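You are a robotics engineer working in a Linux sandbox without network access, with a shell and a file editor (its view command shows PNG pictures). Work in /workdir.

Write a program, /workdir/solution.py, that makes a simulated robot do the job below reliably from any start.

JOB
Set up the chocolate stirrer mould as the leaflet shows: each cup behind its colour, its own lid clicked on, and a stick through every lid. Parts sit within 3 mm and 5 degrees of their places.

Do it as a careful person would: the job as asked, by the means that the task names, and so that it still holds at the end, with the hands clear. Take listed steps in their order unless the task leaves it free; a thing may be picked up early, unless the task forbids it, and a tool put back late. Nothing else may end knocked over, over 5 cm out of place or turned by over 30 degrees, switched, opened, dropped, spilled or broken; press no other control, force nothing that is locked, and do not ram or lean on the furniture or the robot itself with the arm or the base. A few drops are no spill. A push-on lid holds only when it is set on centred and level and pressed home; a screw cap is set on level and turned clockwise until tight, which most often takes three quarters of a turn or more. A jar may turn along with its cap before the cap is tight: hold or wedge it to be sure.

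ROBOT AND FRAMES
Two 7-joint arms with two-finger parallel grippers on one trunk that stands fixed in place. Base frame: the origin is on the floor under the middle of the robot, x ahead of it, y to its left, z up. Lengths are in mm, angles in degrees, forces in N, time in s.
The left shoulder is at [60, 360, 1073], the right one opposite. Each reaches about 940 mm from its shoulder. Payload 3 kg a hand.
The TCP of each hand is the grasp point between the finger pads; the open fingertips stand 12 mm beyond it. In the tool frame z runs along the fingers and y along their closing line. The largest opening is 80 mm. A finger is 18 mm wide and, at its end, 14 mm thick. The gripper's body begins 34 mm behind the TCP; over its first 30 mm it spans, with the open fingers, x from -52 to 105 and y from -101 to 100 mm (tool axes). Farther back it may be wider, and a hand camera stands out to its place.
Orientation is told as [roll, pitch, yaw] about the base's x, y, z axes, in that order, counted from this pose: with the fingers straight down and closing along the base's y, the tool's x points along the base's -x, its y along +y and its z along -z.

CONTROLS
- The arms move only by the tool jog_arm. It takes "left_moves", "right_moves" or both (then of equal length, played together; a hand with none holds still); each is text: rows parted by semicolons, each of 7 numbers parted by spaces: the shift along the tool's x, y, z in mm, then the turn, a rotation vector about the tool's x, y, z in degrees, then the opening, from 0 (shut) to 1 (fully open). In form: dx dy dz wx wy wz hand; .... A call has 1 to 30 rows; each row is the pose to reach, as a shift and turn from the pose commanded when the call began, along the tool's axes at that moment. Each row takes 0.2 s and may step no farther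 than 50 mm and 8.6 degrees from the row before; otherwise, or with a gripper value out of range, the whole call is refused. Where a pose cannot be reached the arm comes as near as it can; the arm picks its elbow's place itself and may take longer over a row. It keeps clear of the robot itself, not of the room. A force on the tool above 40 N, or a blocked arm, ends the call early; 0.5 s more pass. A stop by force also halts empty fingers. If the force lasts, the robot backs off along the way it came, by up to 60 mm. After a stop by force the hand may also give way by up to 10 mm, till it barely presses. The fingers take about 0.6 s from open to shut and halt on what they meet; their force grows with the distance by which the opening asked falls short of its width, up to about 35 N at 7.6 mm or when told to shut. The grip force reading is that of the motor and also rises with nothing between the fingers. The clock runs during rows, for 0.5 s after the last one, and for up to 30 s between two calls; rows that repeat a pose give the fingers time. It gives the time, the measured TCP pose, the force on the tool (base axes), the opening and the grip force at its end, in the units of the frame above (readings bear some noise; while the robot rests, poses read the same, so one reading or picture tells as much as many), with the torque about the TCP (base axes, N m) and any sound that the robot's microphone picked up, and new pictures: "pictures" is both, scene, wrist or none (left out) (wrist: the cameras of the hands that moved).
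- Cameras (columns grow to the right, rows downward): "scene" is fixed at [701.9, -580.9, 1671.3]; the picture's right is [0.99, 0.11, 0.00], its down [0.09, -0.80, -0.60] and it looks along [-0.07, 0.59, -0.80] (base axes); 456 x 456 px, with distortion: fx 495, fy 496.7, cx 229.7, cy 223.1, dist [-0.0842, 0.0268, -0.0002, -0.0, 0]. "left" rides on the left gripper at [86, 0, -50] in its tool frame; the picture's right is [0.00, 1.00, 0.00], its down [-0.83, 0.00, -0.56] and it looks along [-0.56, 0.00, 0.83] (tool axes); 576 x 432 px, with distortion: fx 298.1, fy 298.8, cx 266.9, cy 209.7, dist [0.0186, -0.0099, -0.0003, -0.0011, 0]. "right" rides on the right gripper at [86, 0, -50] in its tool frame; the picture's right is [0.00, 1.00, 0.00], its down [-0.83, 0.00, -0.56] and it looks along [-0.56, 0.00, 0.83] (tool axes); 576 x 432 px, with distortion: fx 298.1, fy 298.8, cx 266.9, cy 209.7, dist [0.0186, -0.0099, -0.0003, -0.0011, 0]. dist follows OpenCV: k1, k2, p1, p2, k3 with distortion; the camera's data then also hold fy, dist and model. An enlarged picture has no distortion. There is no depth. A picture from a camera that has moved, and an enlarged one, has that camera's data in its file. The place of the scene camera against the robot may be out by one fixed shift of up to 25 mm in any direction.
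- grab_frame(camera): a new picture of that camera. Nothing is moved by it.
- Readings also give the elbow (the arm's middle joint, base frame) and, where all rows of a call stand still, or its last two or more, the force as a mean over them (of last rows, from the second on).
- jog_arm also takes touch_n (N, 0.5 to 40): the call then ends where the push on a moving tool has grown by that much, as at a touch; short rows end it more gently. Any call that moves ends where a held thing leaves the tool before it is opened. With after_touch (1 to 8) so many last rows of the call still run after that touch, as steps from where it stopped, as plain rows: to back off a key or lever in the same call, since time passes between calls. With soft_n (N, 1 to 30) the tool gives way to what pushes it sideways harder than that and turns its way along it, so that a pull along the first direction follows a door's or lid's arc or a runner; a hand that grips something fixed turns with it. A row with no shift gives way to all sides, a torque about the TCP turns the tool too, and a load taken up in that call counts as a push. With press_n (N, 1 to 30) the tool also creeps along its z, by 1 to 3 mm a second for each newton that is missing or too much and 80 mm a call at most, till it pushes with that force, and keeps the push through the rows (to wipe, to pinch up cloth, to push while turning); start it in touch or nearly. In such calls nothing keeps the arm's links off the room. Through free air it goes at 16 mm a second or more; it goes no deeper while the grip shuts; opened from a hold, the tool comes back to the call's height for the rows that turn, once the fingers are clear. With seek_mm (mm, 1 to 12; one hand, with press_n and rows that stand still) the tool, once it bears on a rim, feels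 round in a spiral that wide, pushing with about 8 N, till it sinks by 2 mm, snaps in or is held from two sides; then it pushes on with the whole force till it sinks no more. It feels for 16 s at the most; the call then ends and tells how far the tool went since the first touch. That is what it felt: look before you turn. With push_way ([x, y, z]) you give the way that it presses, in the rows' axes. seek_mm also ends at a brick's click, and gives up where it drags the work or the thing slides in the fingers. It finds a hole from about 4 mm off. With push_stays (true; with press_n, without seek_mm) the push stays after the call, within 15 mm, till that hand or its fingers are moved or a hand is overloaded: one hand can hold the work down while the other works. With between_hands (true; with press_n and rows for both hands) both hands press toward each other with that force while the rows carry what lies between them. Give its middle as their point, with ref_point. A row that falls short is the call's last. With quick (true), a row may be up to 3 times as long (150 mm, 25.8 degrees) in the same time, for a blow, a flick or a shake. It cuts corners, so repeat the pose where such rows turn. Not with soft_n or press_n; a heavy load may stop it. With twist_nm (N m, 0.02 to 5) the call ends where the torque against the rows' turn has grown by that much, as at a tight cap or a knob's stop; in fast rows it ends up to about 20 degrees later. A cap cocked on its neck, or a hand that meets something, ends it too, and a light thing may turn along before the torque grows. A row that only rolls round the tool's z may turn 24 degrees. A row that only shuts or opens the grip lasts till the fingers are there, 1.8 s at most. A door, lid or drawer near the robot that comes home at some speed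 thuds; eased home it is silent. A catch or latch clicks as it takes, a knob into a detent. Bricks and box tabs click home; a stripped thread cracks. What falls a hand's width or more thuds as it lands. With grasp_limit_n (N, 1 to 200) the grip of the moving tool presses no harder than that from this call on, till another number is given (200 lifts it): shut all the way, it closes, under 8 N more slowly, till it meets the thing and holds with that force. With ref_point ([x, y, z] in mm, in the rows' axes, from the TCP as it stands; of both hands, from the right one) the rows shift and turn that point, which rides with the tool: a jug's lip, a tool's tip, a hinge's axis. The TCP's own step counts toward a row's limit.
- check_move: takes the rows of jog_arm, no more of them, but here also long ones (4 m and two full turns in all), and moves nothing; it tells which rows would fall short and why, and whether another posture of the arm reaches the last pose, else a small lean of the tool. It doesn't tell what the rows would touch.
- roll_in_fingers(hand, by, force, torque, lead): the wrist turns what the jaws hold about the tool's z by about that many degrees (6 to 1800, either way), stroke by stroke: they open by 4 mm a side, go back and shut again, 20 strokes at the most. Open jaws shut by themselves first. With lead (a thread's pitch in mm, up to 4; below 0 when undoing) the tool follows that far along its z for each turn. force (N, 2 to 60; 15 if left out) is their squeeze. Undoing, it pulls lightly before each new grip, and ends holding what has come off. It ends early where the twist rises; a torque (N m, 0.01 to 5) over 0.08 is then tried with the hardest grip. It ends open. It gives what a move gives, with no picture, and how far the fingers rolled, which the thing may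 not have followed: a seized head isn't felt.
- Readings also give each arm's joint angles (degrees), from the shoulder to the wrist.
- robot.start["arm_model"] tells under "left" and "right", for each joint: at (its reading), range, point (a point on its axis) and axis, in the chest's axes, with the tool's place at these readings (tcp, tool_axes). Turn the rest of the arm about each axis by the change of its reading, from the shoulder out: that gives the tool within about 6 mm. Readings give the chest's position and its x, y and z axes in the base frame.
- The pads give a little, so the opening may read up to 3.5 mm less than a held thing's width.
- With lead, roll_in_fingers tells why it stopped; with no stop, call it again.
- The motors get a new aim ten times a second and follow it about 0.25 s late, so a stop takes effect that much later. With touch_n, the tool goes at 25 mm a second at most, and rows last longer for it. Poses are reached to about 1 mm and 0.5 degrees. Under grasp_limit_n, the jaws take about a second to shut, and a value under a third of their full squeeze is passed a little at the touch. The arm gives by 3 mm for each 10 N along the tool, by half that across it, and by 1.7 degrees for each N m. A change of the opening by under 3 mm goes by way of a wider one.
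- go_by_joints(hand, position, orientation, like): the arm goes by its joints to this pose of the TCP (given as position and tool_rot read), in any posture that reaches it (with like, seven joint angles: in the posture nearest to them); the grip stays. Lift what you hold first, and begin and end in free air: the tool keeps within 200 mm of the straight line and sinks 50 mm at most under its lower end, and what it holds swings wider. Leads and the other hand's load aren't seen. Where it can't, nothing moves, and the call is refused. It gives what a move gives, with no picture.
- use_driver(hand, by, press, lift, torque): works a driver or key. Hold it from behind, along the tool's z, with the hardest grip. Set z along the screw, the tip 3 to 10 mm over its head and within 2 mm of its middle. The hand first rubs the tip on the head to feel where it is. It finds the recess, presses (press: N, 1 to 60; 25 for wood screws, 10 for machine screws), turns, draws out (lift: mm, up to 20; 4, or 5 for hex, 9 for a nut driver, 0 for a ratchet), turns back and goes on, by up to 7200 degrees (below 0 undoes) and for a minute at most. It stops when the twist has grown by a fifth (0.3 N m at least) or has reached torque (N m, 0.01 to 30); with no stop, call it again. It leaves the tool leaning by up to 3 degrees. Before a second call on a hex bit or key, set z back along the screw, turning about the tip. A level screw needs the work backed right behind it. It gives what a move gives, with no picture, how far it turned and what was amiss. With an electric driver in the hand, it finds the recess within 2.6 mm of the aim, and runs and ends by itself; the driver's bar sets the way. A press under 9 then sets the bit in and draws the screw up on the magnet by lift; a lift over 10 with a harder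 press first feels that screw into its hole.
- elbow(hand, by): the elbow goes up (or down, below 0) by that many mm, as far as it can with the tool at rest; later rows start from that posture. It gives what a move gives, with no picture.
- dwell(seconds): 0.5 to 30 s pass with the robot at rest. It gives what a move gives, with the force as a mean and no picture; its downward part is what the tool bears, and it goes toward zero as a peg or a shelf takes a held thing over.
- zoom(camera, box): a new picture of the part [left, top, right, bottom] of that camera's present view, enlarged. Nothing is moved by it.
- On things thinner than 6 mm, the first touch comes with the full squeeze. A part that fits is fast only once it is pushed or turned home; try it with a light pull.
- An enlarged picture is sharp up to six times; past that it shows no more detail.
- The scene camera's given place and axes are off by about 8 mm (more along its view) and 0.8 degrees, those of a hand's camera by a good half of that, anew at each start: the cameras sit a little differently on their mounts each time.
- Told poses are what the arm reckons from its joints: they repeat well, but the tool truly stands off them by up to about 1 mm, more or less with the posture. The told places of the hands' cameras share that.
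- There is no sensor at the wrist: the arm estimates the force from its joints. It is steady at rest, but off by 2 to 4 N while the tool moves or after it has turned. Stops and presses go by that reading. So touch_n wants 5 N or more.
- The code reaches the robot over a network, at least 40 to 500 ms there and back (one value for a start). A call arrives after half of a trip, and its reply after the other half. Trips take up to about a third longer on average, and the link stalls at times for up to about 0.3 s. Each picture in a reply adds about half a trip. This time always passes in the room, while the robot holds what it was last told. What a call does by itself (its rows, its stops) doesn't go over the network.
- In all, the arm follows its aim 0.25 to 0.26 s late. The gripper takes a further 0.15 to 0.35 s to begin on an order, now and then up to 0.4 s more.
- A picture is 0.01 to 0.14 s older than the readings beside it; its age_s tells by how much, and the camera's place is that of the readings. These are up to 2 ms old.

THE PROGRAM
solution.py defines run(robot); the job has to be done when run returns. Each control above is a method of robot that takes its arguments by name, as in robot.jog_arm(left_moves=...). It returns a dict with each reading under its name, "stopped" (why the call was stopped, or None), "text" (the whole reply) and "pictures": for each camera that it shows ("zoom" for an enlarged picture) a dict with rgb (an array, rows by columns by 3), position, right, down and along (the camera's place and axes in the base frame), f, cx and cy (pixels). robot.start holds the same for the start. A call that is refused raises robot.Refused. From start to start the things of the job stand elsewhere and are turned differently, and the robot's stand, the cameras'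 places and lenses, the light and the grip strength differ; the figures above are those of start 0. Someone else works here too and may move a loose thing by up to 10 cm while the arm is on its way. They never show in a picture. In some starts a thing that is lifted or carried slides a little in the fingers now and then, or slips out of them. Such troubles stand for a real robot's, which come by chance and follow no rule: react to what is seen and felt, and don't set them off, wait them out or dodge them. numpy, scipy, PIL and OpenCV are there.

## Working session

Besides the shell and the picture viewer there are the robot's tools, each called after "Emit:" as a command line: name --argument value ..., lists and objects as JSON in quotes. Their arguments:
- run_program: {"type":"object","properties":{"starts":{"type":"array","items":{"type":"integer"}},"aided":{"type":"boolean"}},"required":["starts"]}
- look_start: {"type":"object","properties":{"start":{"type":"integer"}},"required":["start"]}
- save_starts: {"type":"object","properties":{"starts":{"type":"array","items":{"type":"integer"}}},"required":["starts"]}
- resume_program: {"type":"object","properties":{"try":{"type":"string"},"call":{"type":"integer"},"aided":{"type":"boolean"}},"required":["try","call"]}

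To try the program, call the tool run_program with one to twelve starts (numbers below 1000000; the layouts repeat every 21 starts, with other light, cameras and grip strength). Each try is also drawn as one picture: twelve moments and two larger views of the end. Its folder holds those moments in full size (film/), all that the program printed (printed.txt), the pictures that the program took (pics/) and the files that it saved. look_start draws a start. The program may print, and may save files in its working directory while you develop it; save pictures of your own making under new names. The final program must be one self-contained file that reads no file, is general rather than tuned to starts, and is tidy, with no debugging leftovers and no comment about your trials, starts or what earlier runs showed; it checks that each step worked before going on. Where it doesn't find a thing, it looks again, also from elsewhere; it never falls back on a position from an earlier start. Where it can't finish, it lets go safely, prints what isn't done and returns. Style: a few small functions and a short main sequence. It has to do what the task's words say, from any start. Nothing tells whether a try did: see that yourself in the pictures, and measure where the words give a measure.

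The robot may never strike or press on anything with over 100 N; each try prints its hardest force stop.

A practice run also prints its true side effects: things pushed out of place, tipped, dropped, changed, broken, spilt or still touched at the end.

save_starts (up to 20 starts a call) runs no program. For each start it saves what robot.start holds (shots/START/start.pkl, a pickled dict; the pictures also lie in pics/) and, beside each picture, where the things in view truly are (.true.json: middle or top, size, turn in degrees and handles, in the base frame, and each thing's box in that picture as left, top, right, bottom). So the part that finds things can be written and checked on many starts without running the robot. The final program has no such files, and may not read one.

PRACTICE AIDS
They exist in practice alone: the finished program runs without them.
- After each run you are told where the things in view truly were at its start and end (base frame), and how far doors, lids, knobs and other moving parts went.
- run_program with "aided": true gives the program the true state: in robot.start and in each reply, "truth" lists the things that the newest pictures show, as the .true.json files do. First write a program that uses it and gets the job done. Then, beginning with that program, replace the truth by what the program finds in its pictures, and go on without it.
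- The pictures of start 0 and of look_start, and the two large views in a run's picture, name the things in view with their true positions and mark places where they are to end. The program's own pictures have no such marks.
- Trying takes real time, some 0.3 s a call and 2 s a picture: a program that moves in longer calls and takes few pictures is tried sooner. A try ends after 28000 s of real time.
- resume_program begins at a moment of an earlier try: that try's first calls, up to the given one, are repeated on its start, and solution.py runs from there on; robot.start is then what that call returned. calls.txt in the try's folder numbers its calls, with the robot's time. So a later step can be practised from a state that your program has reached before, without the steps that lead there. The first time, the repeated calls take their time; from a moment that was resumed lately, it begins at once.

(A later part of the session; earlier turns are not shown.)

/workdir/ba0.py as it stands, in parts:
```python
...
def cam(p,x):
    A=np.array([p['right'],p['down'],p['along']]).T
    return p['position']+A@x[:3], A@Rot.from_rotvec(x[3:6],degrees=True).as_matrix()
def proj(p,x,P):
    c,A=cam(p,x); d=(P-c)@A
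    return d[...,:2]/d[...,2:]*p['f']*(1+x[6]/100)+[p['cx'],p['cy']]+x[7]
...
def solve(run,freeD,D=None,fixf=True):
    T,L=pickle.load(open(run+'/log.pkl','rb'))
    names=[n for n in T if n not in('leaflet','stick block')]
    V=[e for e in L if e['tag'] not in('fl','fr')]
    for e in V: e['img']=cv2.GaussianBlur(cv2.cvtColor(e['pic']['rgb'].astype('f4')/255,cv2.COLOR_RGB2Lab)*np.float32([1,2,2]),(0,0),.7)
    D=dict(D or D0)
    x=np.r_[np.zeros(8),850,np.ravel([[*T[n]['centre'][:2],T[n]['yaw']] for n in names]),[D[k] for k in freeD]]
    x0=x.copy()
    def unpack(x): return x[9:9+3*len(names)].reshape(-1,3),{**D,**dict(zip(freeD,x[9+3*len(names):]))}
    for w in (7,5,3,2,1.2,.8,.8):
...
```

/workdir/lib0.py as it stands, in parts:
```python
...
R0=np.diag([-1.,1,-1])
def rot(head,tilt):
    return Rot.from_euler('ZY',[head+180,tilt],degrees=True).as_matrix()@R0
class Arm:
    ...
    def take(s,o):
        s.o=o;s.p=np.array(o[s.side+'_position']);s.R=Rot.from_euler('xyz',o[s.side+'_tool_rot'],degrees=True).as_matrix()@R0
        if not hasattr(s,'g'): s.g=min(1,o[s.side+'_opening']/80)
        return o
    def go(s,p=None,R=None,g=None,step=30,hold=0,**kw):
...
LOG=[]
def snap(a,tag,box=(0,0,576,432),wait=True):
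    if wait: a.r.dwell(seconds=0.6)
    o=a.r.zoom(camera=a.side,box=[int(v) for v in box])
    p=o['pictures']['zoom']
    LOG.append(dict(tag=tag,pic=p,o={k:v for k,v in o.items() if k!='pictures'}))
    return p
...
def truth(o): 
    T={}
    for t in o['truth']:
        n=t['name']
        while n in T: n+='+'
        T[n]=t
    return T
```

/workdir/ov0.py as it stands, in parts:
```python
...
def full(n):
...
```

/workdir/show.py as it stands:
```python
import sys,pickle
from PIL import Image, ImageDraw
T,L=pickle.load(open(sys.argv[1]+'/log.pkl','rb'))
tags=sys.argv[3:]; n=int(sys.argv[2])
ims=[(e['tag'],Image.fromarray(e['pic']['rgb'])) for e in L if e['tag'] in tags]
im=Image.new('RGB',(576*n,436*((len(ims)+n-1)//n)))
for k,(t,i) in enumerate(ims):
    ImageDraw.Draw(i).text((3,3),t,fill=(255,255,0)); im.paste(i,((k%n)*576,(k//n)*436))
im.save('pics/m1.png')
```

View /workdir/pics/m1.png

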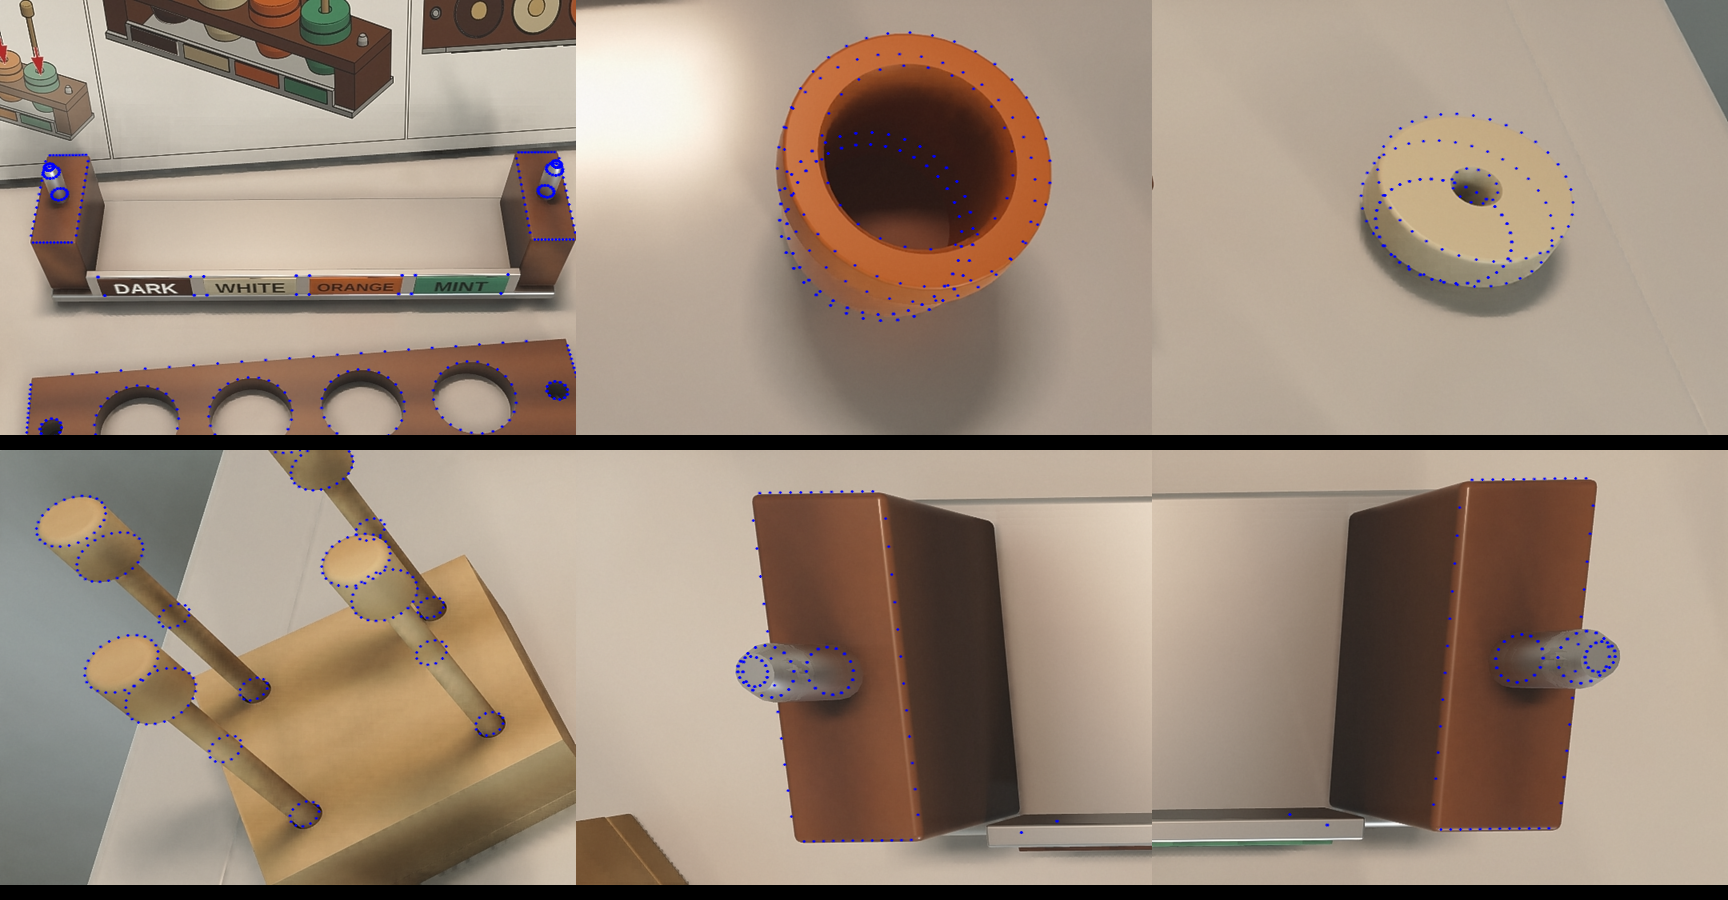

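```bash
cd /workdir; cat > ik0.py <<'E'
import numpy as np,pickle
from scipy.spatial.transform import Rotation as Rot
from scipy.optimize import least_squares
from lib0 import rot
np.set_printoptions(precision=0,suppress=True,linewidth=200)
m=pickle.load(open('shots/0/start.pkl','rb'))['arm_model']['right']
at=np.array(m['at']);P=np.array(m['point'])+[0,0,1073];A=np.array(m['axis']);lo,hi=np.array(m['range']).T
def fk(q):
    R=np.eye(3);t=np.zeros(3);pts=[]
    for i in range(7):
        pts.append(R@P[i]+t)
        Ri=Rot.from_rotvec(A[i]*np.radians(q[i]-at[i])).as_matrix()
        t=t+R@(P[i]-Ri@P[i]);R=R@Ri
    return R@(np.array(m['tcp'])+[0,0,1073])+t,R@np.array(m['tool_axes']).T,pts
def swivel(pts):
    a=pts[4]-pts[0];a/=np.linalg.norm(a);l=np.cross([0,0,1],a);l/=np.linalg.norm(l);u=np.cross(a,l);e=pts[3]-pts[0]
    return np.degrees(np.arctan2(e@l,e@u))
def ik(p,R,sw):
    ph=np.degrees(np.arctan2(p[1]+360,p[0]-60))
    def r(q):
        a,B,pts=fk(q); return np.r_[a-p,5*Rot.from_matrix(B@R.T).as_rotvec(degrees=True),swivel(pts)-sw]
    s=least_squares(r,[ph+sw,30,-sw,100,0,40,-180]); return s.x,round(np.sqrt(2*s.cost),1)
if __name__=='__main__':
  for p,h,t in [((699,-182,865),47,20),((699,-182,980),47,20),((699,-182,865),62,20),((617,-90,865),45,20),((746,-76,910),49,20),((794,27,910),51,20),((793,77,910),40,22),((560,-170,890),40,20)]:
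    print(p,h,t,'phi',np.degrees(np.arctan2(p[1]+360,p[0]-60)).round())
    for sw in (-45,-30,-15,0,15,30): print('  ',sw,*ik(np.array(p),rot(h,t),sw))
E
python3 ik0.py
```

```text
(699, -182, 865) 47 20 phi 16.0
   -45 [ -42.   55.   59.  110.  -61.   34. -179.] 0.0
   -30 [ -32.   44.   46.  112.  -41.   25. -190.] 0.0
   -15 [ -13.   34.   27.  114.   -8.   19. -211.] 0.0
   0 [  16.   31.   -0.  113.   29.   22. -237.] 0.0
   15 [  41.   34.  -27.  110.   53.   30. -251.] 0.0
   30 [  58.   43.  -47.  109.   69.   40. -258.] 0.0
(699, -182, 980) 47 20 phi 16.0
   -45 [ -50.   47.   72.  110.  -50.   44. -184.] 0.0
   -30 [ -42.   35.   60.  112.  -31.   36. -195.] 0.0
   -15 [ -24.   24.   40.  113.   -7.   32. -210.] 0.0
   0 [  14.   19.   -0.  113.   20.   33. -228.] 0.0
   15 [  51.   24.  -39.  111.   41.   40. -241.] 0.0
   30 [  68.   34.  -61.  109.   58.   49. -249.] 0.0
(699, -182, 865) 62 20 phi 16.0
   -45 [ -42.   55.   59.  108.  -51.   36. -201.] 0.0
   -30 [ -31.   44.   46.  111.  -29.   28. -214.] 0.0
   -15 [ -12.   34.   27.  112.    2.   24. -235.] 0.0
   0 [  15.   31.   -0.  110.   32.   28. -254.] 0.0
   15 [  39.   35.  -27.  108.   53.   37. -266.] 0.0
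   30 [  56.   43.  -47.  107.   68.   47. -273.] 0.0
(617, -90, 865) 45 20 phi 26.0
   -45 [ -38.   52.   63.  119.  -73.   34. -156.] 0.0
   -30 [ -28.   40.   50.  121.  -57.   22. -163.] 0.0
   -15 [  -9.   30.   31.  124.  -26.   13. -184.] 0.0
   0 [  28.   25.   -0.  124.   27.   13. -223.] 0.0
   15 [  59.   30.  -31.  121.   57.   23. -243.] 0.0
   30 [  77.   39.  -52.  119.   73.   34. -250.] 0.0
(746, -76, 910) 49 20 phi 22.0
   -45 [ -24.   57.   58.   92.  -52.   42. -181.] 0.0
   -30 [ -15.   47.   43.   94.  -33.   35. -191.] 0.0
   -15 [   1.   40.   24.   95.   -9.   31. -205.] 0.0
   0 [  22.   37.   -0.   95.   17.   32. -221.] 0.0
   15 [  42.   40.  -24.   93.   40.   37. -233.] 0.0
   30 [  56.   47.  -43.   91.   58.   45. -241.] 0.0
(794, 27, 910) 51 20 phi 28.0
   -45 [  -2.   67.   50.   62.  -46.   51. -188.] 0.0
   -30 [   5.   60.   35.   63.  -28.   46. -194.] 0.0
   -15 [  15.   56.   18.   64.   -8.   44. -203.] 0.0
   0 [  27.   54.   -0.   64.   12.   44. -212.] 0.0
   15 [  38.   56.  -18.   63.   31.   47. -219.] 0.0
   30 [  47.   60.  -35.   62.   48.   52. -225.] 0.0
(793, 77, 910) 40 22 phi 31.0
   -45 [   6.   70.   49.   54.  -50.   51. -173.] 0.0
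   -30 [  12.   64.   34.   55.  -33.   46. -178.] 0.0
   -15 [  21.   61.   17.   56.  -15.   43. -185.] 0.0
   0 [  30.   59.   -0.   57.    5.   42. -193.] 0.0
   15 [  40.   61.  -17.   56.   25.   45. -201.] 0.0
   30 [  48.   65.  -34.   55.   43.   49. -206.] 0.0
(560, -170, 890) 40 20 phi 21.0
   -45 [ -60.   47.   74.  135.  -77.   33. -151.] 0.0
   -30 [ -53.   33.   65.  137.  -63.   21. -158.] 0.0
   -15 [ -36.   20.   50.  141.  -32.   10. -179.] 0.0
   0 [  24.   11.   -0.  141.   33.   10. -228.] 0.0
   15 [  76.   20.  -51.  137.   63.   21. -249.] 0.0
   30 [  92.   33.  -68.  135.   77.   33. -255.] 0.0
```

```bash
cd /workdir; cat > col0.py <<'E'
import json,pickle,numpy as np,cv2
np.set_printoptions(precision=2,suppress=True,linewidth=200)
S={}
for i in range(20):
    s=pickle.load(open(f'shots/{i}/start.pkl','rb'))
    for c in ['left','right']:
        p=s['pictures'][c]; im=p['rgb'].astype(float)
        A=np.array([p['right'],p['down'],p['along']]).T
        def samp(P):
            d=(P-p['position'])@A; uv=np.round(d[:,:2]/d[:,2:]*p['f']+[p['cx'],p['cy']]).astype(int)
            if (uv<0).any() or (uv>=[576,300]).any(): return None
            return im[uv[:,1],uv[:,0]]
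        a=np.linspace(0,6.28,40); C=np.c_[np.cos(a),np.sin(a),0*a]
        th=json.load(open(f'shots/{i}/pics/000_{c}.true.json'))['things']
        W=[samp(np.r_[t['centre'][:2],850]+36*C) for t in th if 'lid' in t['name'] or 'cup' in t['name']]
        W=[w for w in W if w is not None]
        if not W: continue
        W=np.vstack(W); w=np.median(W[W.sum(1)>np.median(W.sum(1))],0)
        S.setdefault('white',[]).append([np.log(w[0]/w[1]),np.log(w[1]/w[2]),w[1]])
        for t in th:
            n=t['name']; top=np.r_[t['centre'][:2],t['foot_top_z'][1]]
            if 'lid' in n: v=samp(top+11*C)
            elif 'cup' in n: v=samp(top+17*C)
            elif 'block' in n: v=samp(top+12*C)
            elif 'plate' in n:
                y=np.radians(t['yaw']); v=samp(top+97*np.array([np.cos(y),np.sin(y),0])+8*C)
            else: continue
            if v is None: continue
            v=np.median(v,0)/w
            S.setdefault(n,[]).append([np.log(v[0]/v[1]),np.log(v[1]/v[2]),v.max()])
for n in sorted(S):
    v=np.array(S[n]); print(n.ljust(18),len(v),*[np.percentile(v[:,k],[0,10,50,90,100]) for k in range(3)])
E
python3 col0.py
cat >> lib0.py <<'E'
import builtins
_f=open('log.txt','w') if __name__!='lib0' else None
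def print(*a): builtins.print(*a,file=_f,flush=True)
def joints(a,p,R):
    ph=np.degrees(np.arctan2(p[1]+360,p[0]-60))
    o=a.take(a.r.go_by_joints(hand='right',position=list(map(float,p)),orientation=Rot.from_matrix(R@R0).as_euler('xyz',degrees=True).tolist(),like=[ph-55,38,60,110,-40,35,-180]))
    print('joints',o['time_s'],a.p,o['right_joint angles'],o['stopped'])
E
cat lib0.py - > solution.py <<'E'
def run(robot):
    a=Arm(robot,'right'); l=Arm(robot,'left')
    T=truth(robot.start)
    l.go([l.p[0]-40,l.p[1]+20,1230])
    l.go([400,450,1230])
    a.go([540,-280,1200],rot(-120,0))
    joints(a,[620,-120,1190],rot(20,34))
    c=np.array(T['four-hole plate']['centre'])
    snap(a,'s0')
    for g in (80,40,10):
        a.go(g=g,hold=4); a.take(robot.dwell(seconds=1))
        u=(g/2+8)*3.1
        snap(a,'fl%d'%g,(267-u-60,285,267-u+60,398),False); LOG[-1]['o']=dict(a.o)
        snap(a,'fr%d'%g,(267+u-60,285,267+u+60,398),False); LOG[-1]['o']=dict(a.o)
    a.go(g=80)
    for k,(h,t,d) in enumerate([(45,34,270),(35,55,270),(0,45,260),(-40,30,260),(0,10,260),(40,12,280),(25,30,200)]):
        R=rot(h,t); al=R@np.array([-0.56,0,0.83])
        a.go(c-[25,25,0]-al*d-R@np.array([86,0,-50]),R)
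        p=snap(a,'s%d'%(k+1),(67,10,467,310))
    pickle.dump((T,LOG),open('log.pkl','wb'))
E
```

```text
brown mould cup    24 [0.16 0.17 0.23 0.3  0.39] [0.07 0.08 0.11 0.15 0.16] [0.36 0.4  0.45 0.6  0.64]
brown mould lid    23 [0.02 0.27 0.32 0.35 0.36] [0.01 0.11 0.14 0.17 0.18] [0.4  0.41 0.42 0.45 0.86]
cream mould cup    15 [-0.03 -0.02  0.01  0.03  0.04] [0.02 0.04 0.06 0.11 0.13] [0.63 0.77 0.94 1.01 1.09]
cream mould lid    17 [0.01 0.04 0.05 0.07 0.07] [0.06 0.1  0.14 0.16 0.16] [0.88 0.93 1.06 1.11 1.12]
four-hole plate    33 [0.13 0.28 0.33 0.39 0.42] [0.02 0.16 0.2  0.25 0.28] [0.27 0.53 0.58 0.65 0.68]
green mould cup    25 [-0.57 -0.55 -0.47 -0.37 -0.17] [0.12 0.13 0.17 0.21 0.22] [0.5  0.68 0.78 0.83 0.85]
green mould lid    19 [-0.59 -0.57 -0.56 -0.51 -0.31] [0.15 0.2  0.22 0.23 0.24] [0.73 0.73 0.76 0.78 0.82]
orange mould cup   25 [0.03 0.29 0.41 0.53 0.61] [0.01 0.32 0.45 0.61 0.64] [0.57 0.77 0.95 1.   1.03]
orange mould lid   25 [0.39 0.51 0.55 0.58 0.64] [0.34 0.52 0.63 0.74 0.78] [0.93 0.99 1.04 1.07 1.09]
stick block        21 [0.11 0.12 0.14 0.15 0.17] [0.24 0.26 0.3  0.32 0.34] [0.89 0.89 0.96 0.99 1.  ]
white              38 [0.01 0.03 0.08 0.1  0.12] [0.06 0.07 0.09 0.11 0.19] [128.5 135.4 166.  191.1 213. ]
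```

Emit:
run_program --starts '[1,2,5,16,19]' --aided true

```text
start 1: the program ran to its end; ended at 42 s after 40 calls; force stops 0; side effects: none; picture: runs/005_start1/film.png
truly, at the start (base frame, mm): mould stand middle [725.0, -6.0, 878.0], turned -45.0 degrees; four-hole plate middle [653.0, -54.0, 855.0], turned -45.0 degrees; brown mould cup middle [557.0, -94.0, 869.0], turned 75.0 degrees; wooden stirrer stick middle [581.0, 156.0, 901.0], turned -40.0 degrees; cream mould cup middle [488.0, 84.0, 869.0], turned -32.0 degrees; wooden stirrer stick middle [618.0, 125.0, 901.0], turned -40.0 degrees; orange mould cup middle [616.0, -148.0, 869.0], turned -165.0 degrees; wooden stirrer stick middle [552.0, 123.0, 901.0], turned -40.0 degrees; green mould cup middle [471.0, 8.0, 869.0], turned -41.0 degrees; wooden stirrer stick middle [589.0, 92.0, 901.0], turned -40.0 degrees; brown mould lid middle [790.0, -178.0, 857.0], turned -22.0 degrees; cream mould lid middle [867.0, -156.0, 857.0], turned -51.0 degrees; orange mould lid middle [681.0, -184.0, 857.0], turned -11.0 degrees; green mould lid middle [760.0, -250.0, 857.0], turned 97.0 degrees; stick block middle [585.0, 124.0, 864.0], turned -40.0 degrees; leaflet middle [812.0, 140.0, 983.0], turned -44.0 degrees
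truly, at the end (base frame, mm): mould stand middle [725.0, -6.0, 878.0], turned -45.0 degrees; four-hole plate middle [653.0, -54.0, 855.0], turned -45.0 degrees; brown mould cup middle [557.0, -94.0, 869.0], turned 75.0 degrees; wooden stirrer stick middle [581.0, 156.0, 901.0], turned -40.0 degrees; cream mould cup middle [488.0, 84.0, 869.0], turned -32.0 degrees; wooden stirrer stick middle [618.0, 125.0, 901.0], turned -40.0 degrees; orange mould cup middle [616.0, -148.0, 869.0], turned -165.0 degrees; wooden stirrer stick middle [552.0, 123.0, 901.0], turned -40.0 degrees; green mould cup middle [471.0, 8.0, 869.0], turned -41.0 degrees; wooden stirrer stick middle [589.0, 92.0, 901.0], turned -40.0 degrees; brown mould lid middle [790.0, -178.0, 857.0], turned -22.0 degrees; cream mould lid middle [867.0, -156.0, 857.0], turned -51.0 degrees; orange mould lid middle [681.0, -184.0, 857.0], turned -11.0 degrees; green mould lid middle [760.0, -250.0, 857.0], turned 97.0 degrees; stick block middle [585.0, 124.0, 864.0], turned -40.0 degrees; leaflet middle [812.0, 140.0, 983.0], turned -44.0 degrees

start 2: the program ran to its end; ended at 61 s after 40 calls; force stops 0; side effects: none; picture: runs/005_start2/film.png
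truly, at the start (base frame, mm): mould stand middle [680.0, -19.0, 878.0], turned -39.0 degrees; four-hole plate middle [617.0, -90.0, 855.0], turned -45.0 degrees; brown mould cup middle [533.0, -106.0, 869.0], turned -37.0 degrees; wooden stirrer stick middle [493.0, 130.0, 901.0], turned -44.0 degrees; cream mould cup middle [441.0, 41.0, 869.0], turned -53.0 degrees; wooden stirrer stick middle [528.0, 97.0, 901.0], turned -44.0 degrees; orange mould cup middle [593.0, -165.0, 869.0], turned 152.0 degrees; wooden stirrer stick middle [463.0, 98.0, 901.0], turned -44.0 degrees; green mould cup middle [437.0, -50.0, 869.0], turned -45.0 degrees; wooden stirrer stick middle [497.0, 65.0, 901.0], turned -44.0 degrees; brown mould lid middle [747.0, -227.0, 857.0], turned -50.0 degrees; cream mould lid middle [830.0, -200.0, 857.0], turned -35.0 degrees; orange mould lid middle [632.0, -233.0, 857.0], turned -47.0 degrees; green mould lid middle [685.0, -292.0, 857.0], turned -137.0 degrees; stick block middle [495.0, 97.0, 864.0], turned -44.0 degrees; leaflet middle [805.0, 85.0, 983.0], turned -44.0 degrees
truly, at the end (base frame, mm): mould stand middle [680.0, -19.0, 878.0], turned -39.0 degrees; four-hole plate middle [617.0, -90.0, 855.0], turned -45.0 degrees; brown mould cup middle [533.0, -106.0, 869.0], turned -37.0 degrees; wooden stirrer stick middle [493.0, 130.0, 901.0], turned -44.0 degrees; cream mould cup middle [441.0, 41.0, 869.0], turned -53.0 degrees; wooden stirrer stick middle [528.0, 97.0, 901.0], turned -44.0 degrees; orange mould cup middle [593.0, -165.0, 869.0], turned 152.0 degrees; wooden stirrer stick middle [463.0, 98.0, 901.0], turned -44.0 degrees; green mould cup middle [437.0, -50.0, 869.0], turned -45.0 degrees; wooden stirrer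 stick middle [497.0, 65.0, 901.0], turned -44.0 degrees; brown mould lid middle [747.0, -227.0, 857.0], turned -50.0 degrees; cream mould lid middle [830.0, -200.0, 857.0], turned -35.0 degrees; orange mould lid middle [632.0, -233.0, 857.0], turned -47.0 degrees; green mould lid middle [685.0, -292.0, 857.0], turned -137.0 degrees; stick block middle [495.0, 97.0, 864.0], turned -44.0 degrees; leaflet middle [805.0, 85.0, 983.0], turned -44.0 degrees

start 5: the program ran to its end; ended at 51 s after 40 calls; force stops 0; side effects: none; picture: runs/005_start5/film.png
truly, at the start (base frame, mm): mould stand middle [766.0, -21.0, 878.0], turned -43.0 degrees; four-hole plate middle [689.0, -78.0, 855.0], turned 141.0 degrees; brown mould cup middle [606.0, -107.0, 869.0], turned -49.0 degrees; wooden stirrer stick middle [607.0, 140.0, 901.0], turned -44.0 degrees; cream mould cup middle [567.0, 43.0, 869.0], turned 140.0 degrees; wooden stirrer stick middle [642.0, 107.0, 901.0], turned -44.0 degrees; orange mould cup middle [650.0, -180.0, 869.0], turned -44.0 degrees; wooden stirrer stick middle [577.0, 109.0, 901.0], turned -44.0 degrees; green mould cup middle [502.0, 20.0, 869.0], turned -55.0 degrees; wooden stirrer stick middle [611.0, 75.0, 901.0], turned -44.0 degrees; brown mould lid middle [842.0, -225.0, 857.0], turned -43.0 degrees; cream mould lid middle [901.0, -132.0, 857.0], turned -45.0 degrees; orange mould lid middle [719.0, -230.0, 857.0], turned 129.0 degrees; green mould lid middle [775.0, -301.0, 857.0], turned -84.0 degrees; stick block middle [609.0, 108.0, 864.0], turned -44.0 degrees; leaflet middle [871.0, 93.0, 983.0], turned -45.0 degrees
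truly, at the end (base frame, mm): mould stand middle [766.0, -21.0, 878.0], turned -43.0 degrees; four-hole plate middle [689.0, -78.0, 855.0], turned 141.0 degrees; brown mould cup middle [606.0, -107.0, 869.0], turned -49.0 degrees; wooden stirrer stick middle [607.0, 140.0, 901.0], turned -44.0 degrees; cream mould cup middle [567.0, 43.0, 869.0], turned 140.0 degrees; wooden stirrer stick middle [642.0, 107.0, 901.0], turned -44.0 degrees; orange mould cup middle [650.0, -180.0, 869.0], turned -44.0 degrees; wooden stirrer stick middle [577.0, 109.0, 901.0], turned -44.0 degrees; green mould cup middle [502.0, 20.0, 869.0], turned -55.0 degrees; wooden stirrer stick middle [611.0, 75.0, 901.0], turned -44.0 degrees; brown mould lid middle [842.0, -225.0, 857.0], turned -43.0 degrees; cream mould lid middle [901.0, -132.0, 857.0], turned -45.0 degrees; orange mould lid middle [719.0, -230.0, 857.0], turned 129.0 degrees; green mould lid middle [775.0, -301.0, 857.0], turned -84.0 degrees; stick block middle [609.0, 108.0, 864.0], turned -44.0 degrees; leaflet middle [871.0, 93.0, 983.0], turned -45.0 degrees

start 16: the program ran to its end; ended at 51 s after 40 calls; force stops 0; side effects: none; picture: runs/005_start16/film.png
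truly, at the start (base frame, mm): mould stand middle [794.0, 27.0, 878.0], turned -45.0 degrees; four-hole plate middle [733.0, -48.0, 855.0], turned -55.0 degrees; brown mould cup middle [642.0, -96.0, 869.0], turned -21.0 degrees; wooden stirrer stick middle [582.0, 150.0, 901.0], turned -44.0 degrees; cream mould cup middle [520.0, 24.0, 869.0], turned 66.0 degrees; wooden stirrer stick middle [616.0, 117.0, 901.0], turned -44.0 degrees; orange mould cup middle [694.0, -133.0, 869.0], turned 46.0 degrees; wooden stirrer stick middle [551.0, 119.0, 901.0], turned -44.0 degrees; green mould cup middle [563.0, -25.0, 869.0], turned -49.0 degrees; wooden stirrer stick middle [585.0, 85.0, 901.0], turned -44.0 degrees; brown mould lid middle [849.0, -175.0, 857.0], turned 22.0 degrees; cream mould lid middle [913.0, -140.0, 857.0], turned -54.0 degrees; orange mould lid middle [740.0, -182.0, 857.0], turned -55.0 degrees; green mould lid middle [823.0, -264.0, 857.0], turned -23.0 degrees; stick block middle [583.0, 118.0, 864.0], turned -44.0 degrees; leaflet middle [906.0, 128.0, 983.0], turned -45.0 degrees
truly, at the end (base frame, mm): mould stand middle [794.0, 27.0, 878.0], turned -45.0 degrees; four-hole plate middle [733.0, -48.0, 855.0], turned -55.0 degrees; brown mould cup middle [642.0, -96.0, 869.0], turned -21.0 degrees; wooden stirrer stick middle [582.0, 150.0, 901.0], turned -44.0 degrees; cream mould cup middle [520.0, 24.0, 869.0], turned 66.0 degrees; wooden stirrer stick middle [616.0, 117.0, 901.0], turned -44.0 degrees; orange mould cup middle [694.0, -133.0, 869.0], turned 46.0 degrees; wooden stirrer stick middle [551.0, 119.0, 901.0], turned -44.0 degrees; green mould cup middle [563.0, -25.0, 869.0], turned -49.0 degrees; wooden stirrer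 stick middle [585.0, 85.0, 901.0], turned -44.0 degrees; brown mould lid middle [849.0, -175.0, 857.0], turned 22.0 degrees; cream mould lid middle [913.0, -140.0, 857.0], turned -54.0 degrees; orange mould lid middle [740.0, -182.0, 857.0], turned -55.0 degrees; green mould lid middle [823.0, -264.0, 857.0], turned -23.0 degrees; stick block middle [583.0, 118.0, 864.0], turned -44.0 degrees; leaflet middle [906.0, 128.0, 983.0], turned -45.0 degrees

start 19: the program ran to its end; ended at 54 s after 40 calls; force stops 0; side effects: none; picture: runs/005_start19/film.png
truly, at the start (base frame, mm): mould stand middle [736.0, -89.0, 878.0], turned -48.0 degrees; four-hole plate middle [699.0, -182.0, 855.0], turned -43.0 degrees; brown mould cup middle [586.0, -176.0, 869.0], turned -47.0 degrees; wooden stirrer stick middle [614.0, 67.0, 901.0], turned -45.0 degrees; cream mould cup middle [501.0, -29.0, 869.0], turned -11.0 degrees; wooden stirrer stick middle [647.0, 33.0, 901.0], turned -45.0 degrees; orange mould cup middle [633.0, -239.0, 869.0], turned -24.0 degrees; wooden stirrer stick middle [582.0, 36.0, 901.0], turned -45.0 degrees; green mould cup middle [539.0, -114.0, 869.0], turned -30.0 degrees; wooden stirrer stick middle [616.0, 2.0, 901.0], turned -45.0 degrees; brown mould lid middle [820.0, -306.0, 857.0], turned -43.0 degrees; cream mould lid middle [849.0, -225.0, 857.0], turned -72.0 degrees; orange mould lid middle [719.0, -300.0, 857.0], turned -51.0 degrees; green mould lid middle [790.0, -365.0, 857.0], turned -48.0 degrees; stick block middle [615.0, 35.0, 864.0], turned -45.0 degrees; leaflet middle [872.0, 1.0, 983.0], turned -44.0 degrees
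truly, at the end (base frame, mm): mould stand middle [736.0, -89.0, 878.0], turned -48.0 degrees; four-hole plate middle [699.0, -182.0, 855.0], turned -43.0 degrees; brown mould cup middle [586.0, -176.0, 869.0], turned -47.0 degrees; wooden stirrer stick middle [614.0, 67.0, 901.0], turned -45.0 degrees; cream mould cup middle [501.0, -29.0, 869.0], turned -11.0 degrees; wooden stirrer stick middle [647.0, 33.0, 901.0], turned -45.0 degrees; orange mould cup middle [633.0, -239.0, 869.0], turned -24.0 degrees; wooden stirrer stick middle [582.0, 36.0, 901.0], turned -45.0 degrees; green mould cup middle [539.0, -114.0, 869.0], turned -30.0 degrees; wooden stirrer stick middle [616.0, 2.0, 901.0], turned -45.0 degrees; brown mould lid middle [820.0, -306.0, 857.0], turned -43.0 degrees; cream mould lid middle [849.0, -225.0, 857.0], turned -72.0 degrees; orange mould lid middle [719.0, -300.0, 857.0], turned -51.0 degrees; green mould lid middle [790.0, -365.0, 857.0], turned -48.0 degrees; stick block middle [615.0, 35.0, 864.0], turned -45.0 degrees; leaflet middle [872.0, 1.0, 983.0], turned -44.0 degrees
```

```bash
cd /workdir; cut -c1-150 runs/005_start19/log.txt | tail -13
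```

```text
right t 6.8 to [ 540. -280. 1200.] err [0.  0.5 0.4] [-0.2  0.   0.2] q [14.6, -13.5, -4.4, 114.4, -1.3, 79.2, -49.6] F [-2.1, 3.6, -1.5] op 80.0 None
joints 10.8 [ 620.1 -119.9 1190.2] [10.7, -8.3, 12.3, 122.7, 0.0, 31.4, -176.8] None
right t 14.3 to [ 620.1 -119.9 1190.2] err [ 0.  -0.2 -0.2] [ 0.1  0.  -0. ] q [10.7, -8.3, 12.3, 122.7, 0.0, 31.4, -176.7] F [-3.5, 3.8, -1.5] op 80.
right t 19.1 to [ 620.1 -120.1 1190. ] err [0.  0.  0.1] [-0.1 -0.  -0.1] q [10.7, -8.3, 12.3, 122.7, 0.0, 31.4, -176.7] F [-3.2, 4.2, -2.2] op 40.0 N
right t 23.9 to [ 620.1 -120.1 1190.1] err [ 0.   0.  -0.1] [0. 0. 0.] q [10.7, -8.3, 12.3, 122.7, 0.0, 31.4, -176.7] F [-3.9, 3.1, -2.3] op 10.0 None
right t 28.3 to [ 620.1 -120.1 1190.1] err [0. 0. 0.] [0.1 0.  0.1] q [10.7, -8.3, 12.3, 122.7, 0.0, 31.4, -176.7] F [-2.9, 2.2, -2.1] op 79.6 None
right t 32.0 to [ 643.4 -237.6 1035.8] err [-0.5  0.5  0.2] [-0.4  0.  -0.2] q [103.8, -26.4, -93.6, 132.7, -15.2, 18.9, -208.5] F [-3.3, 2.0, -1.5] o
right t 35.3 to [ 587.8 -267.4 1008.3] err [-0.   0.2  0. ] [ 0.3 -0.1 -0.1] q [98.2, -28.9, -100.0, 152.3, -29.2, -21.2, -197.7] F [-2.7, 2.9, -1.7] 
right t 40.0 to [ 598.9 -207.  1014.4] err [ -2.8 -14.7  -2.1] [ 1.2 -2.3  7.5] q [161.3, -3.2, -136.4, 147.3, 40.8, -20.9, -207.9] F [-3.4, 2.8, -1.1
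right t 43.0 to [ 650.  -186.9 1028.4] err [-53.8 -35.3 -16.2] [ -3.5 -17.5  46.4] q [161.2, -3.2, -136.3, 147.2, 41.2, -20.9, -207.5] F [-4.2, 3.9, -
right t 45.8 to [ 703.9 -207.  1028.6] err [-106.5  -15.1  -16.3] [  3.7 -36.7   6.4] q [161.9, -3.2, -136.8, 146.5, 43.4, -20.1, -209.6] F [-3.9, 2.4
right t 48.5 to [ 698.  -186.9 1048.1] err [-97.5 -35.1 -34.5] [ 15.2 -30.7 -31. ] q [161.7, -2.6, -137.5, 146.1, 41.7, -17.4, -209.6] F [-4.5, 2.2, -
right t 52.0 to [ 641.8 -222.   968.5] err [0.2 1.1 0.1] [-0.1  0.2  0. ] q [158.3, -11.1, -145.0, 135.5, 4.7, 6.3, -198.3] F [-4.0, 4.8, -1.5] op 79.
```

```bash
mkdir -p /workdir/src; cd /workdir; cat > src/a_geom.py <<'E'
"""Set up the chocolate stirrer mould: plate, cups, lids, then sticks.

The right hand does all of it, leaning forward with its camera on the far side, so that
the camera looks down on both the part in the fingers and the place where it goes.
Lengths are in mm, angles in degrees; a pose is a 4x4 matrix in the base frame.
"""
import itertools
from typing import NamedTuple

import cv2
import numpy as np
from scipy.optimize import least_squares
from scipy.spatial.transform import Rotation


class Trouble(Exception):
    """A step did not work out."""


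# ---------------------------------------------------------------- poses

UP = np.array([0.0, 0.0, 1.0])


def shift(x=0.0, y=0.0, z=0.0):
    pose = np.eye(4)
    pose[:3, 3] = x, y, z
    return pose


def turn(x=0.0, y=0.0, z=0.0):
    """The turn by this rotation vector."""
    pose = np.eye(4)
    pose[:3, :3] = cv2.Rodrigues(np.radians([x, y, z]))[0]
    return pose


def rotvec(pose):
    return Rotation.from_matrix(pose[:3, :3]).as_rotvec(degrees=True)


def inv(pose):
    return np.linalg.inv(pose)


def apply(pose, points):
    return np.asarray(points, float) @ pose[:3, :3].T + pose[:3, 3]


def spot(pose):
    return pose[:3, 3].copy()


def moved_to(pose, point):
    return shift(*(point - spot(pose))) @ pose


def bearing(vector):
    return np.degrees(np.arctan2(vector[1], vector[0]))


def length(vectors):
    return np.linalg.norm(vectors, axis=-1)


def unit(vectors):
    return vectors / np.maximum(length(vectors), 1e-9)[..., None]


def lean(pose):
    """How far the pose's z axis is from upright."""
    return np.degrees(np.arccos(np.clip(pose[2, 2], -1, 1)))


# ---------------------------------------------------------------- shapes

class Prism(NamedTuple):
    """An upright cylinder (radius r) or box (half sides a, b)."""
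    z0: float
    z1: float
    r: float = 0.0
    a: float = 0.0
    b: float = 0.0
    x: float = 0.0
    y: float = 0.0

    def distance(self, points):
        dx, dy = abs(points[..., 0] - self.x) - self.a, abs(points[..., 1] - self.y) - self.b
        dz = np.maximum(self.z0 - points[..., 2], points[..., 2] - self.z1)
        return corner_distance(corner_distance(dx, dy) - self.r, dz)

    def perimeter(self):
        """Points round the footprint and their outward normals."""
        if self.r:
            angles = np.linspace(0, 2 * np.pi, int(24 + 2.4 * self.r), endpoint=False)
            normals = np.c_[np.cos(angles), np.sin(angles), 0 * angles]
            return normals * self.r + (self.x, self.y, 0), normals
        rows = [(s * self.a, t, 0, s, 0, 0) for s in (-1, 1)
                for t in np.linspace(2 - self.b, self.b - 2, int(8 + self.b / 2))]
        rows += [(t, s * self.b, 0, 0, s, 0) for s in (-1, 1)
                 for t in np.linspace(2 - self.a, self.a - 2, int(8 + self.a / 2))]
        return np.array(rows)[:, :3] + (self.x, self.y, 0), np.array(rows)[:, 3:]


def corner_distance(u, v):
    return np.hypot(np.maximum(u, 0), np.maximum(v, 0)) + np.minimum(np.maximum(u, v), 0)


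class Shape(NamedTuple):
    """Solids less bores. Plain solids take up room, but their edges are not looked for."""
    solids: tuple
    bores: tuple = ()
    plain: tuple = ()

    def distance(self, points):
        solid = np.min([p.distance(points) for p in self.solids + self.plain], axis=0)
        hollow = [-p._replace(z0=p.z0 - 99 * (p.z0 <= 0), z1=p.z1 + 99).distance(points) for p in self.bores]
        return np.max([solid] + hollow, axis=0)

    def hides(self, points, eye, margin=-0.05):
        """Which points the shape covers as seen from the eye."""
        steps = np.r_[np.geomspace(0.003, 0.1, 14), np.linspace(0.12, 0.9, 45)]
        rays = points[:, None] + (eye - points)[:, None] * steps[:, None]
        return self.distance(rays).min(axis=1) < margin

    def edges(self, eye):
        """Points and tangents of the outline and of the bores' mouths as seen from the eye."""
        points, tangents = [], []
        for prism in self.solids + self.bores:
            bore = prism in self.bores
            foot, normals = prism.perimeter()
            facing = ((eye - foot) * normals).sum(axis=1) * (-1 if bore else 1)
            for z, cap in ((prism.z0, eye[2] < prism.z0), (prism.z1, eye[2] > prism.z1)):
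                keep = ((facing > 0) != cap) | (bore and cap)
                points.append(foot[keep] + z * UP)
                tangents.append(np.cross(UP, normals[keep]))
            if prism.r and not bore:
                heights = np.arange(prism.z0 + 1, prism.z1, 1.5 / max(length(unit(eye)[:2]), 0.1))
                for i in np.flatnonzero(facing * np.roll(facing, 1) < 0):
                    points.append(foot[i if abs(facing[i]) < abs(facing[i - 1]) else i - 1] + np.outer(heights, UP))
                    tangents.append(np.tile(UP, (len(heights), 1)))
        points, tangents = np.vstack(points), np.vstack(tangents)
        shown = ~self.hides(points, eye)
        return points[shown], tangents[shown]


SEATS = (-72.0, -24.0, 24.0, 72.0)
PINS = (-108.0, 108.0)
PLATE = Shape((Prism(0, 10, a=117.9, b=25.9),),
              tuple(Prism(0, 10, 17.7, x=x) for x in SEATS) + tuple(Prism(0, 10, 4.5, x=x) for x in PINS))
STAND = Shape(tuple(Prism(3, 39, a=9.85, b=25.85, x=x) for x in PINS), (),
              tuple(Prism(39, 57, 4, x=x) for x in PINS)
              + (Prism(0, 2.9, a=118, b=30), Prism(0, 19, a=97, b=1.5, y=-27)))
CUP = Shape((Prism(30, 39, 20.2), Prism(2, 30, 16.8)), (Prism(4, 39, 14.55),), (Prism(0, 2, 15),))
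LID = Shape((Prism(6, 14, 19.35),), (Prism(0, 14, 4.55),), (Prism(0, 6, 14),))
STICK = Shape((Prism(76, 88.8, 6.9), Prism(0, 76, 3.2)), (), (Prism(88, 90, 5.5),))
BLOCK = Shape((Prism(0, 28, a=38, b=36),))
E
cat > ba1.py <<'E'
import numpy as np,pickle,cv2,sys
exec(open('src/a_geom.py').read())
from ba0 import cam,proj,edges
np.set_printoptions(precision=2,suppress=True,linewidth=200)
def shape(n): return PLATE if 'plate' in n else CUP if 'cup' in n else LID if 'lid' in n else STAND if 'stand' in n else None
def solve(run):
    T,L=pickle.load(open(run+'/log.pkl','rb'))
    names=[n for n in T if shape(n)]
    V=[e for e in L if e['tag'][0]!='f']
    for e in V: e['img']=cv2.GaussianBlur(cv2.cvtColor(e['pic']['rgb'].astype('f4')/255,cv2.COLOR_RGB2Lab)*np.float32([1,2,2]),(0,0),.7)
    x=np.r_[np.zeros(8),850,np.ravel([[*T[n]['centre'][:2],T[n]['yaw']] for n in names])]; x0=x.copy()
    def poses(x): return [shift(q[0],q[1],x[8])@turn(z=q[2]) for q in x[9:].reshape(-1,3)]
    for w in (7,5,3,2,1.2,.8,.8):
        obs=[];Q=poses(x)
        for e in V:
            p=e['pic'];c,A=cam(p,x); ob=[]
            for j,n in enumerate(names):
                M,Tg=shape(n).edges(apply(inv(Q[j]),c));P=apply(Q[j],M)
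                uv=proj(p,x,P); t=proj(p,x,apply(Q[j],M+.1*Tg))-uv
                nn=unit(np.c_[t[:,1],-t[:,0]])
                d=(P-c)@A; ok=(uv>8).all(1)&(uv<[568,425]).all(1)&~((d[:,1]/d[:,2]>.3)&(abs(d[:,0]/d[:,2])>.35))
                if ok.sum()<25: continue
                i=np.where(ok)[0]; sc=p['f']/np.mean(d[i,2])
                s,g=edges(e['img'],uv[i],nn[i],max(1.5,round(w*sc)));i=i[g]
                if len(i): ob.append((j,M[i],uv[i]+nn[i]*s[g,None],nn[i]/sc))
            if ob: obs.append((p,ob,np.vstack([o[2] for o in ob]),np.vstack([o[3] for o in ob])))
        def res(x,parts=False):
            Q=poses(x)
            r=[((proj(p,x,np.vstack([apply(Q[o[0]],o[1]) for o in ob]))-uv)*nn).sum(1) for p,ob,uv,nn in obs]
            if parts: return r
            W=np.full(len(x),.01); W[6:8]=1e3; W[9:]=30 if w>2.5 else .1
            return np.r_[np.concatenate(r),(x-x0)*W]
        r=res(x); J=np.array([(res(x+1e-3*v)-r)/1e-3 for v in np.eye(len(x))]).T; dx=0*x
        for k in range(6):
            wt=1/np.sqrt(1+((r+J@dx)/(w/4))**2); wt[-len(x):]=1
            dx=np.linalg.lstsq(J*wt[:,None],-r*wt,rcond=None)[0]
        x=x+dx
    E=x[9:].reshape(-1,3)[:,:2]-[T[n]['centre'][:2] for n in names]
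    print(run,'cam',x[:6],'z',x[8].round(2),'res',np.array([np.median(abs(r)) for r in res(x,True)])[:8],'err',E.mean(0),E.std(0))
    pickle.dump((x,dict(zip(names,poses(x)))),open(run+'/ba.pkl','wb'))
for r in sys.argv[1:]: solve(r)
E
time python3 ba1.py runs/004_start{3,9,18} runs/005_*; python3 show.py runs/005_start2 3 fl80 fl40 fl10 fr80 fr40 fr10
```

```text
runs/004_start3 cam [ 2.25  2.74 -3.92  0.24  0.56 -0.39] z 849.49 res [0.46 0.3  0.31 0.19 0.31 0.34 0.27 0.34] err [0.48 0.66] [0.29 0.27]
runs/004_start9 cam [-1.59 -1.4  -6.74  0.29 -0.41 -0.32] z 849.51 res [0.34 0.27 0.35 0.12 0.35 0.28 0.25 0.32] err [ 1.27 -1.61] [0.31 0.22]
runs/004_start18 cam [-2.71  1.54 -5.96 -0.38 -0.1   0.06] z 849.22 res [0.21 0.29 0.22 0.25 0.33 0.29 0.29 0.23] err [-0.75 -1.74] [0.32 0.21]
runs/005_start1 cam [-7.59  0.83 -9.82 -0.65  0.28  0.33] z 850.91 res [0.28 0.22 0.19 0.18 0.18 0.15 0.14 0.14] err [-1.11 -1.9 ] [1.34 1.64]
runs/005_start16 cam [ 0.41  0.52 -2.36 -0.42  0.34  0.59] z 849.59 res [0.23 0.15 0.16 0.2  0.15 0.14 0.19 0.13] err [-0.92  0.98] [0.54 0.53]
runs/005_start19 cam [-4.28 -4.97  4.95  0.09  0.43  0.69] z 849.6 res [0.46 0.16 0.18 0.18 0.17 0.18 0.18 0.11] err [0.1  1.02] [0.37 0.33]
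runs/005_start2 cam [ 0.81 -1.6  -7.63 -0.1  -0.14 -0.27] z 849.65 res [0.29 0.15 0.16 0.2  0.15 0.16 0.11 0.13] err [ 1.55 -0.33] [0.63 0.45]
runs/005_start5 cam [-0.29 -0.58 -8.3  -0.05  0.08 -0.7 ] z 849.41 res [0.32 0.15 0.25 0.19 0.21 0.17 0.18 0.18] err [-0.75  1.67] [1.7  1.54]
real	0m23.185s
user	0m31.128s
sys	0m0.259s
```

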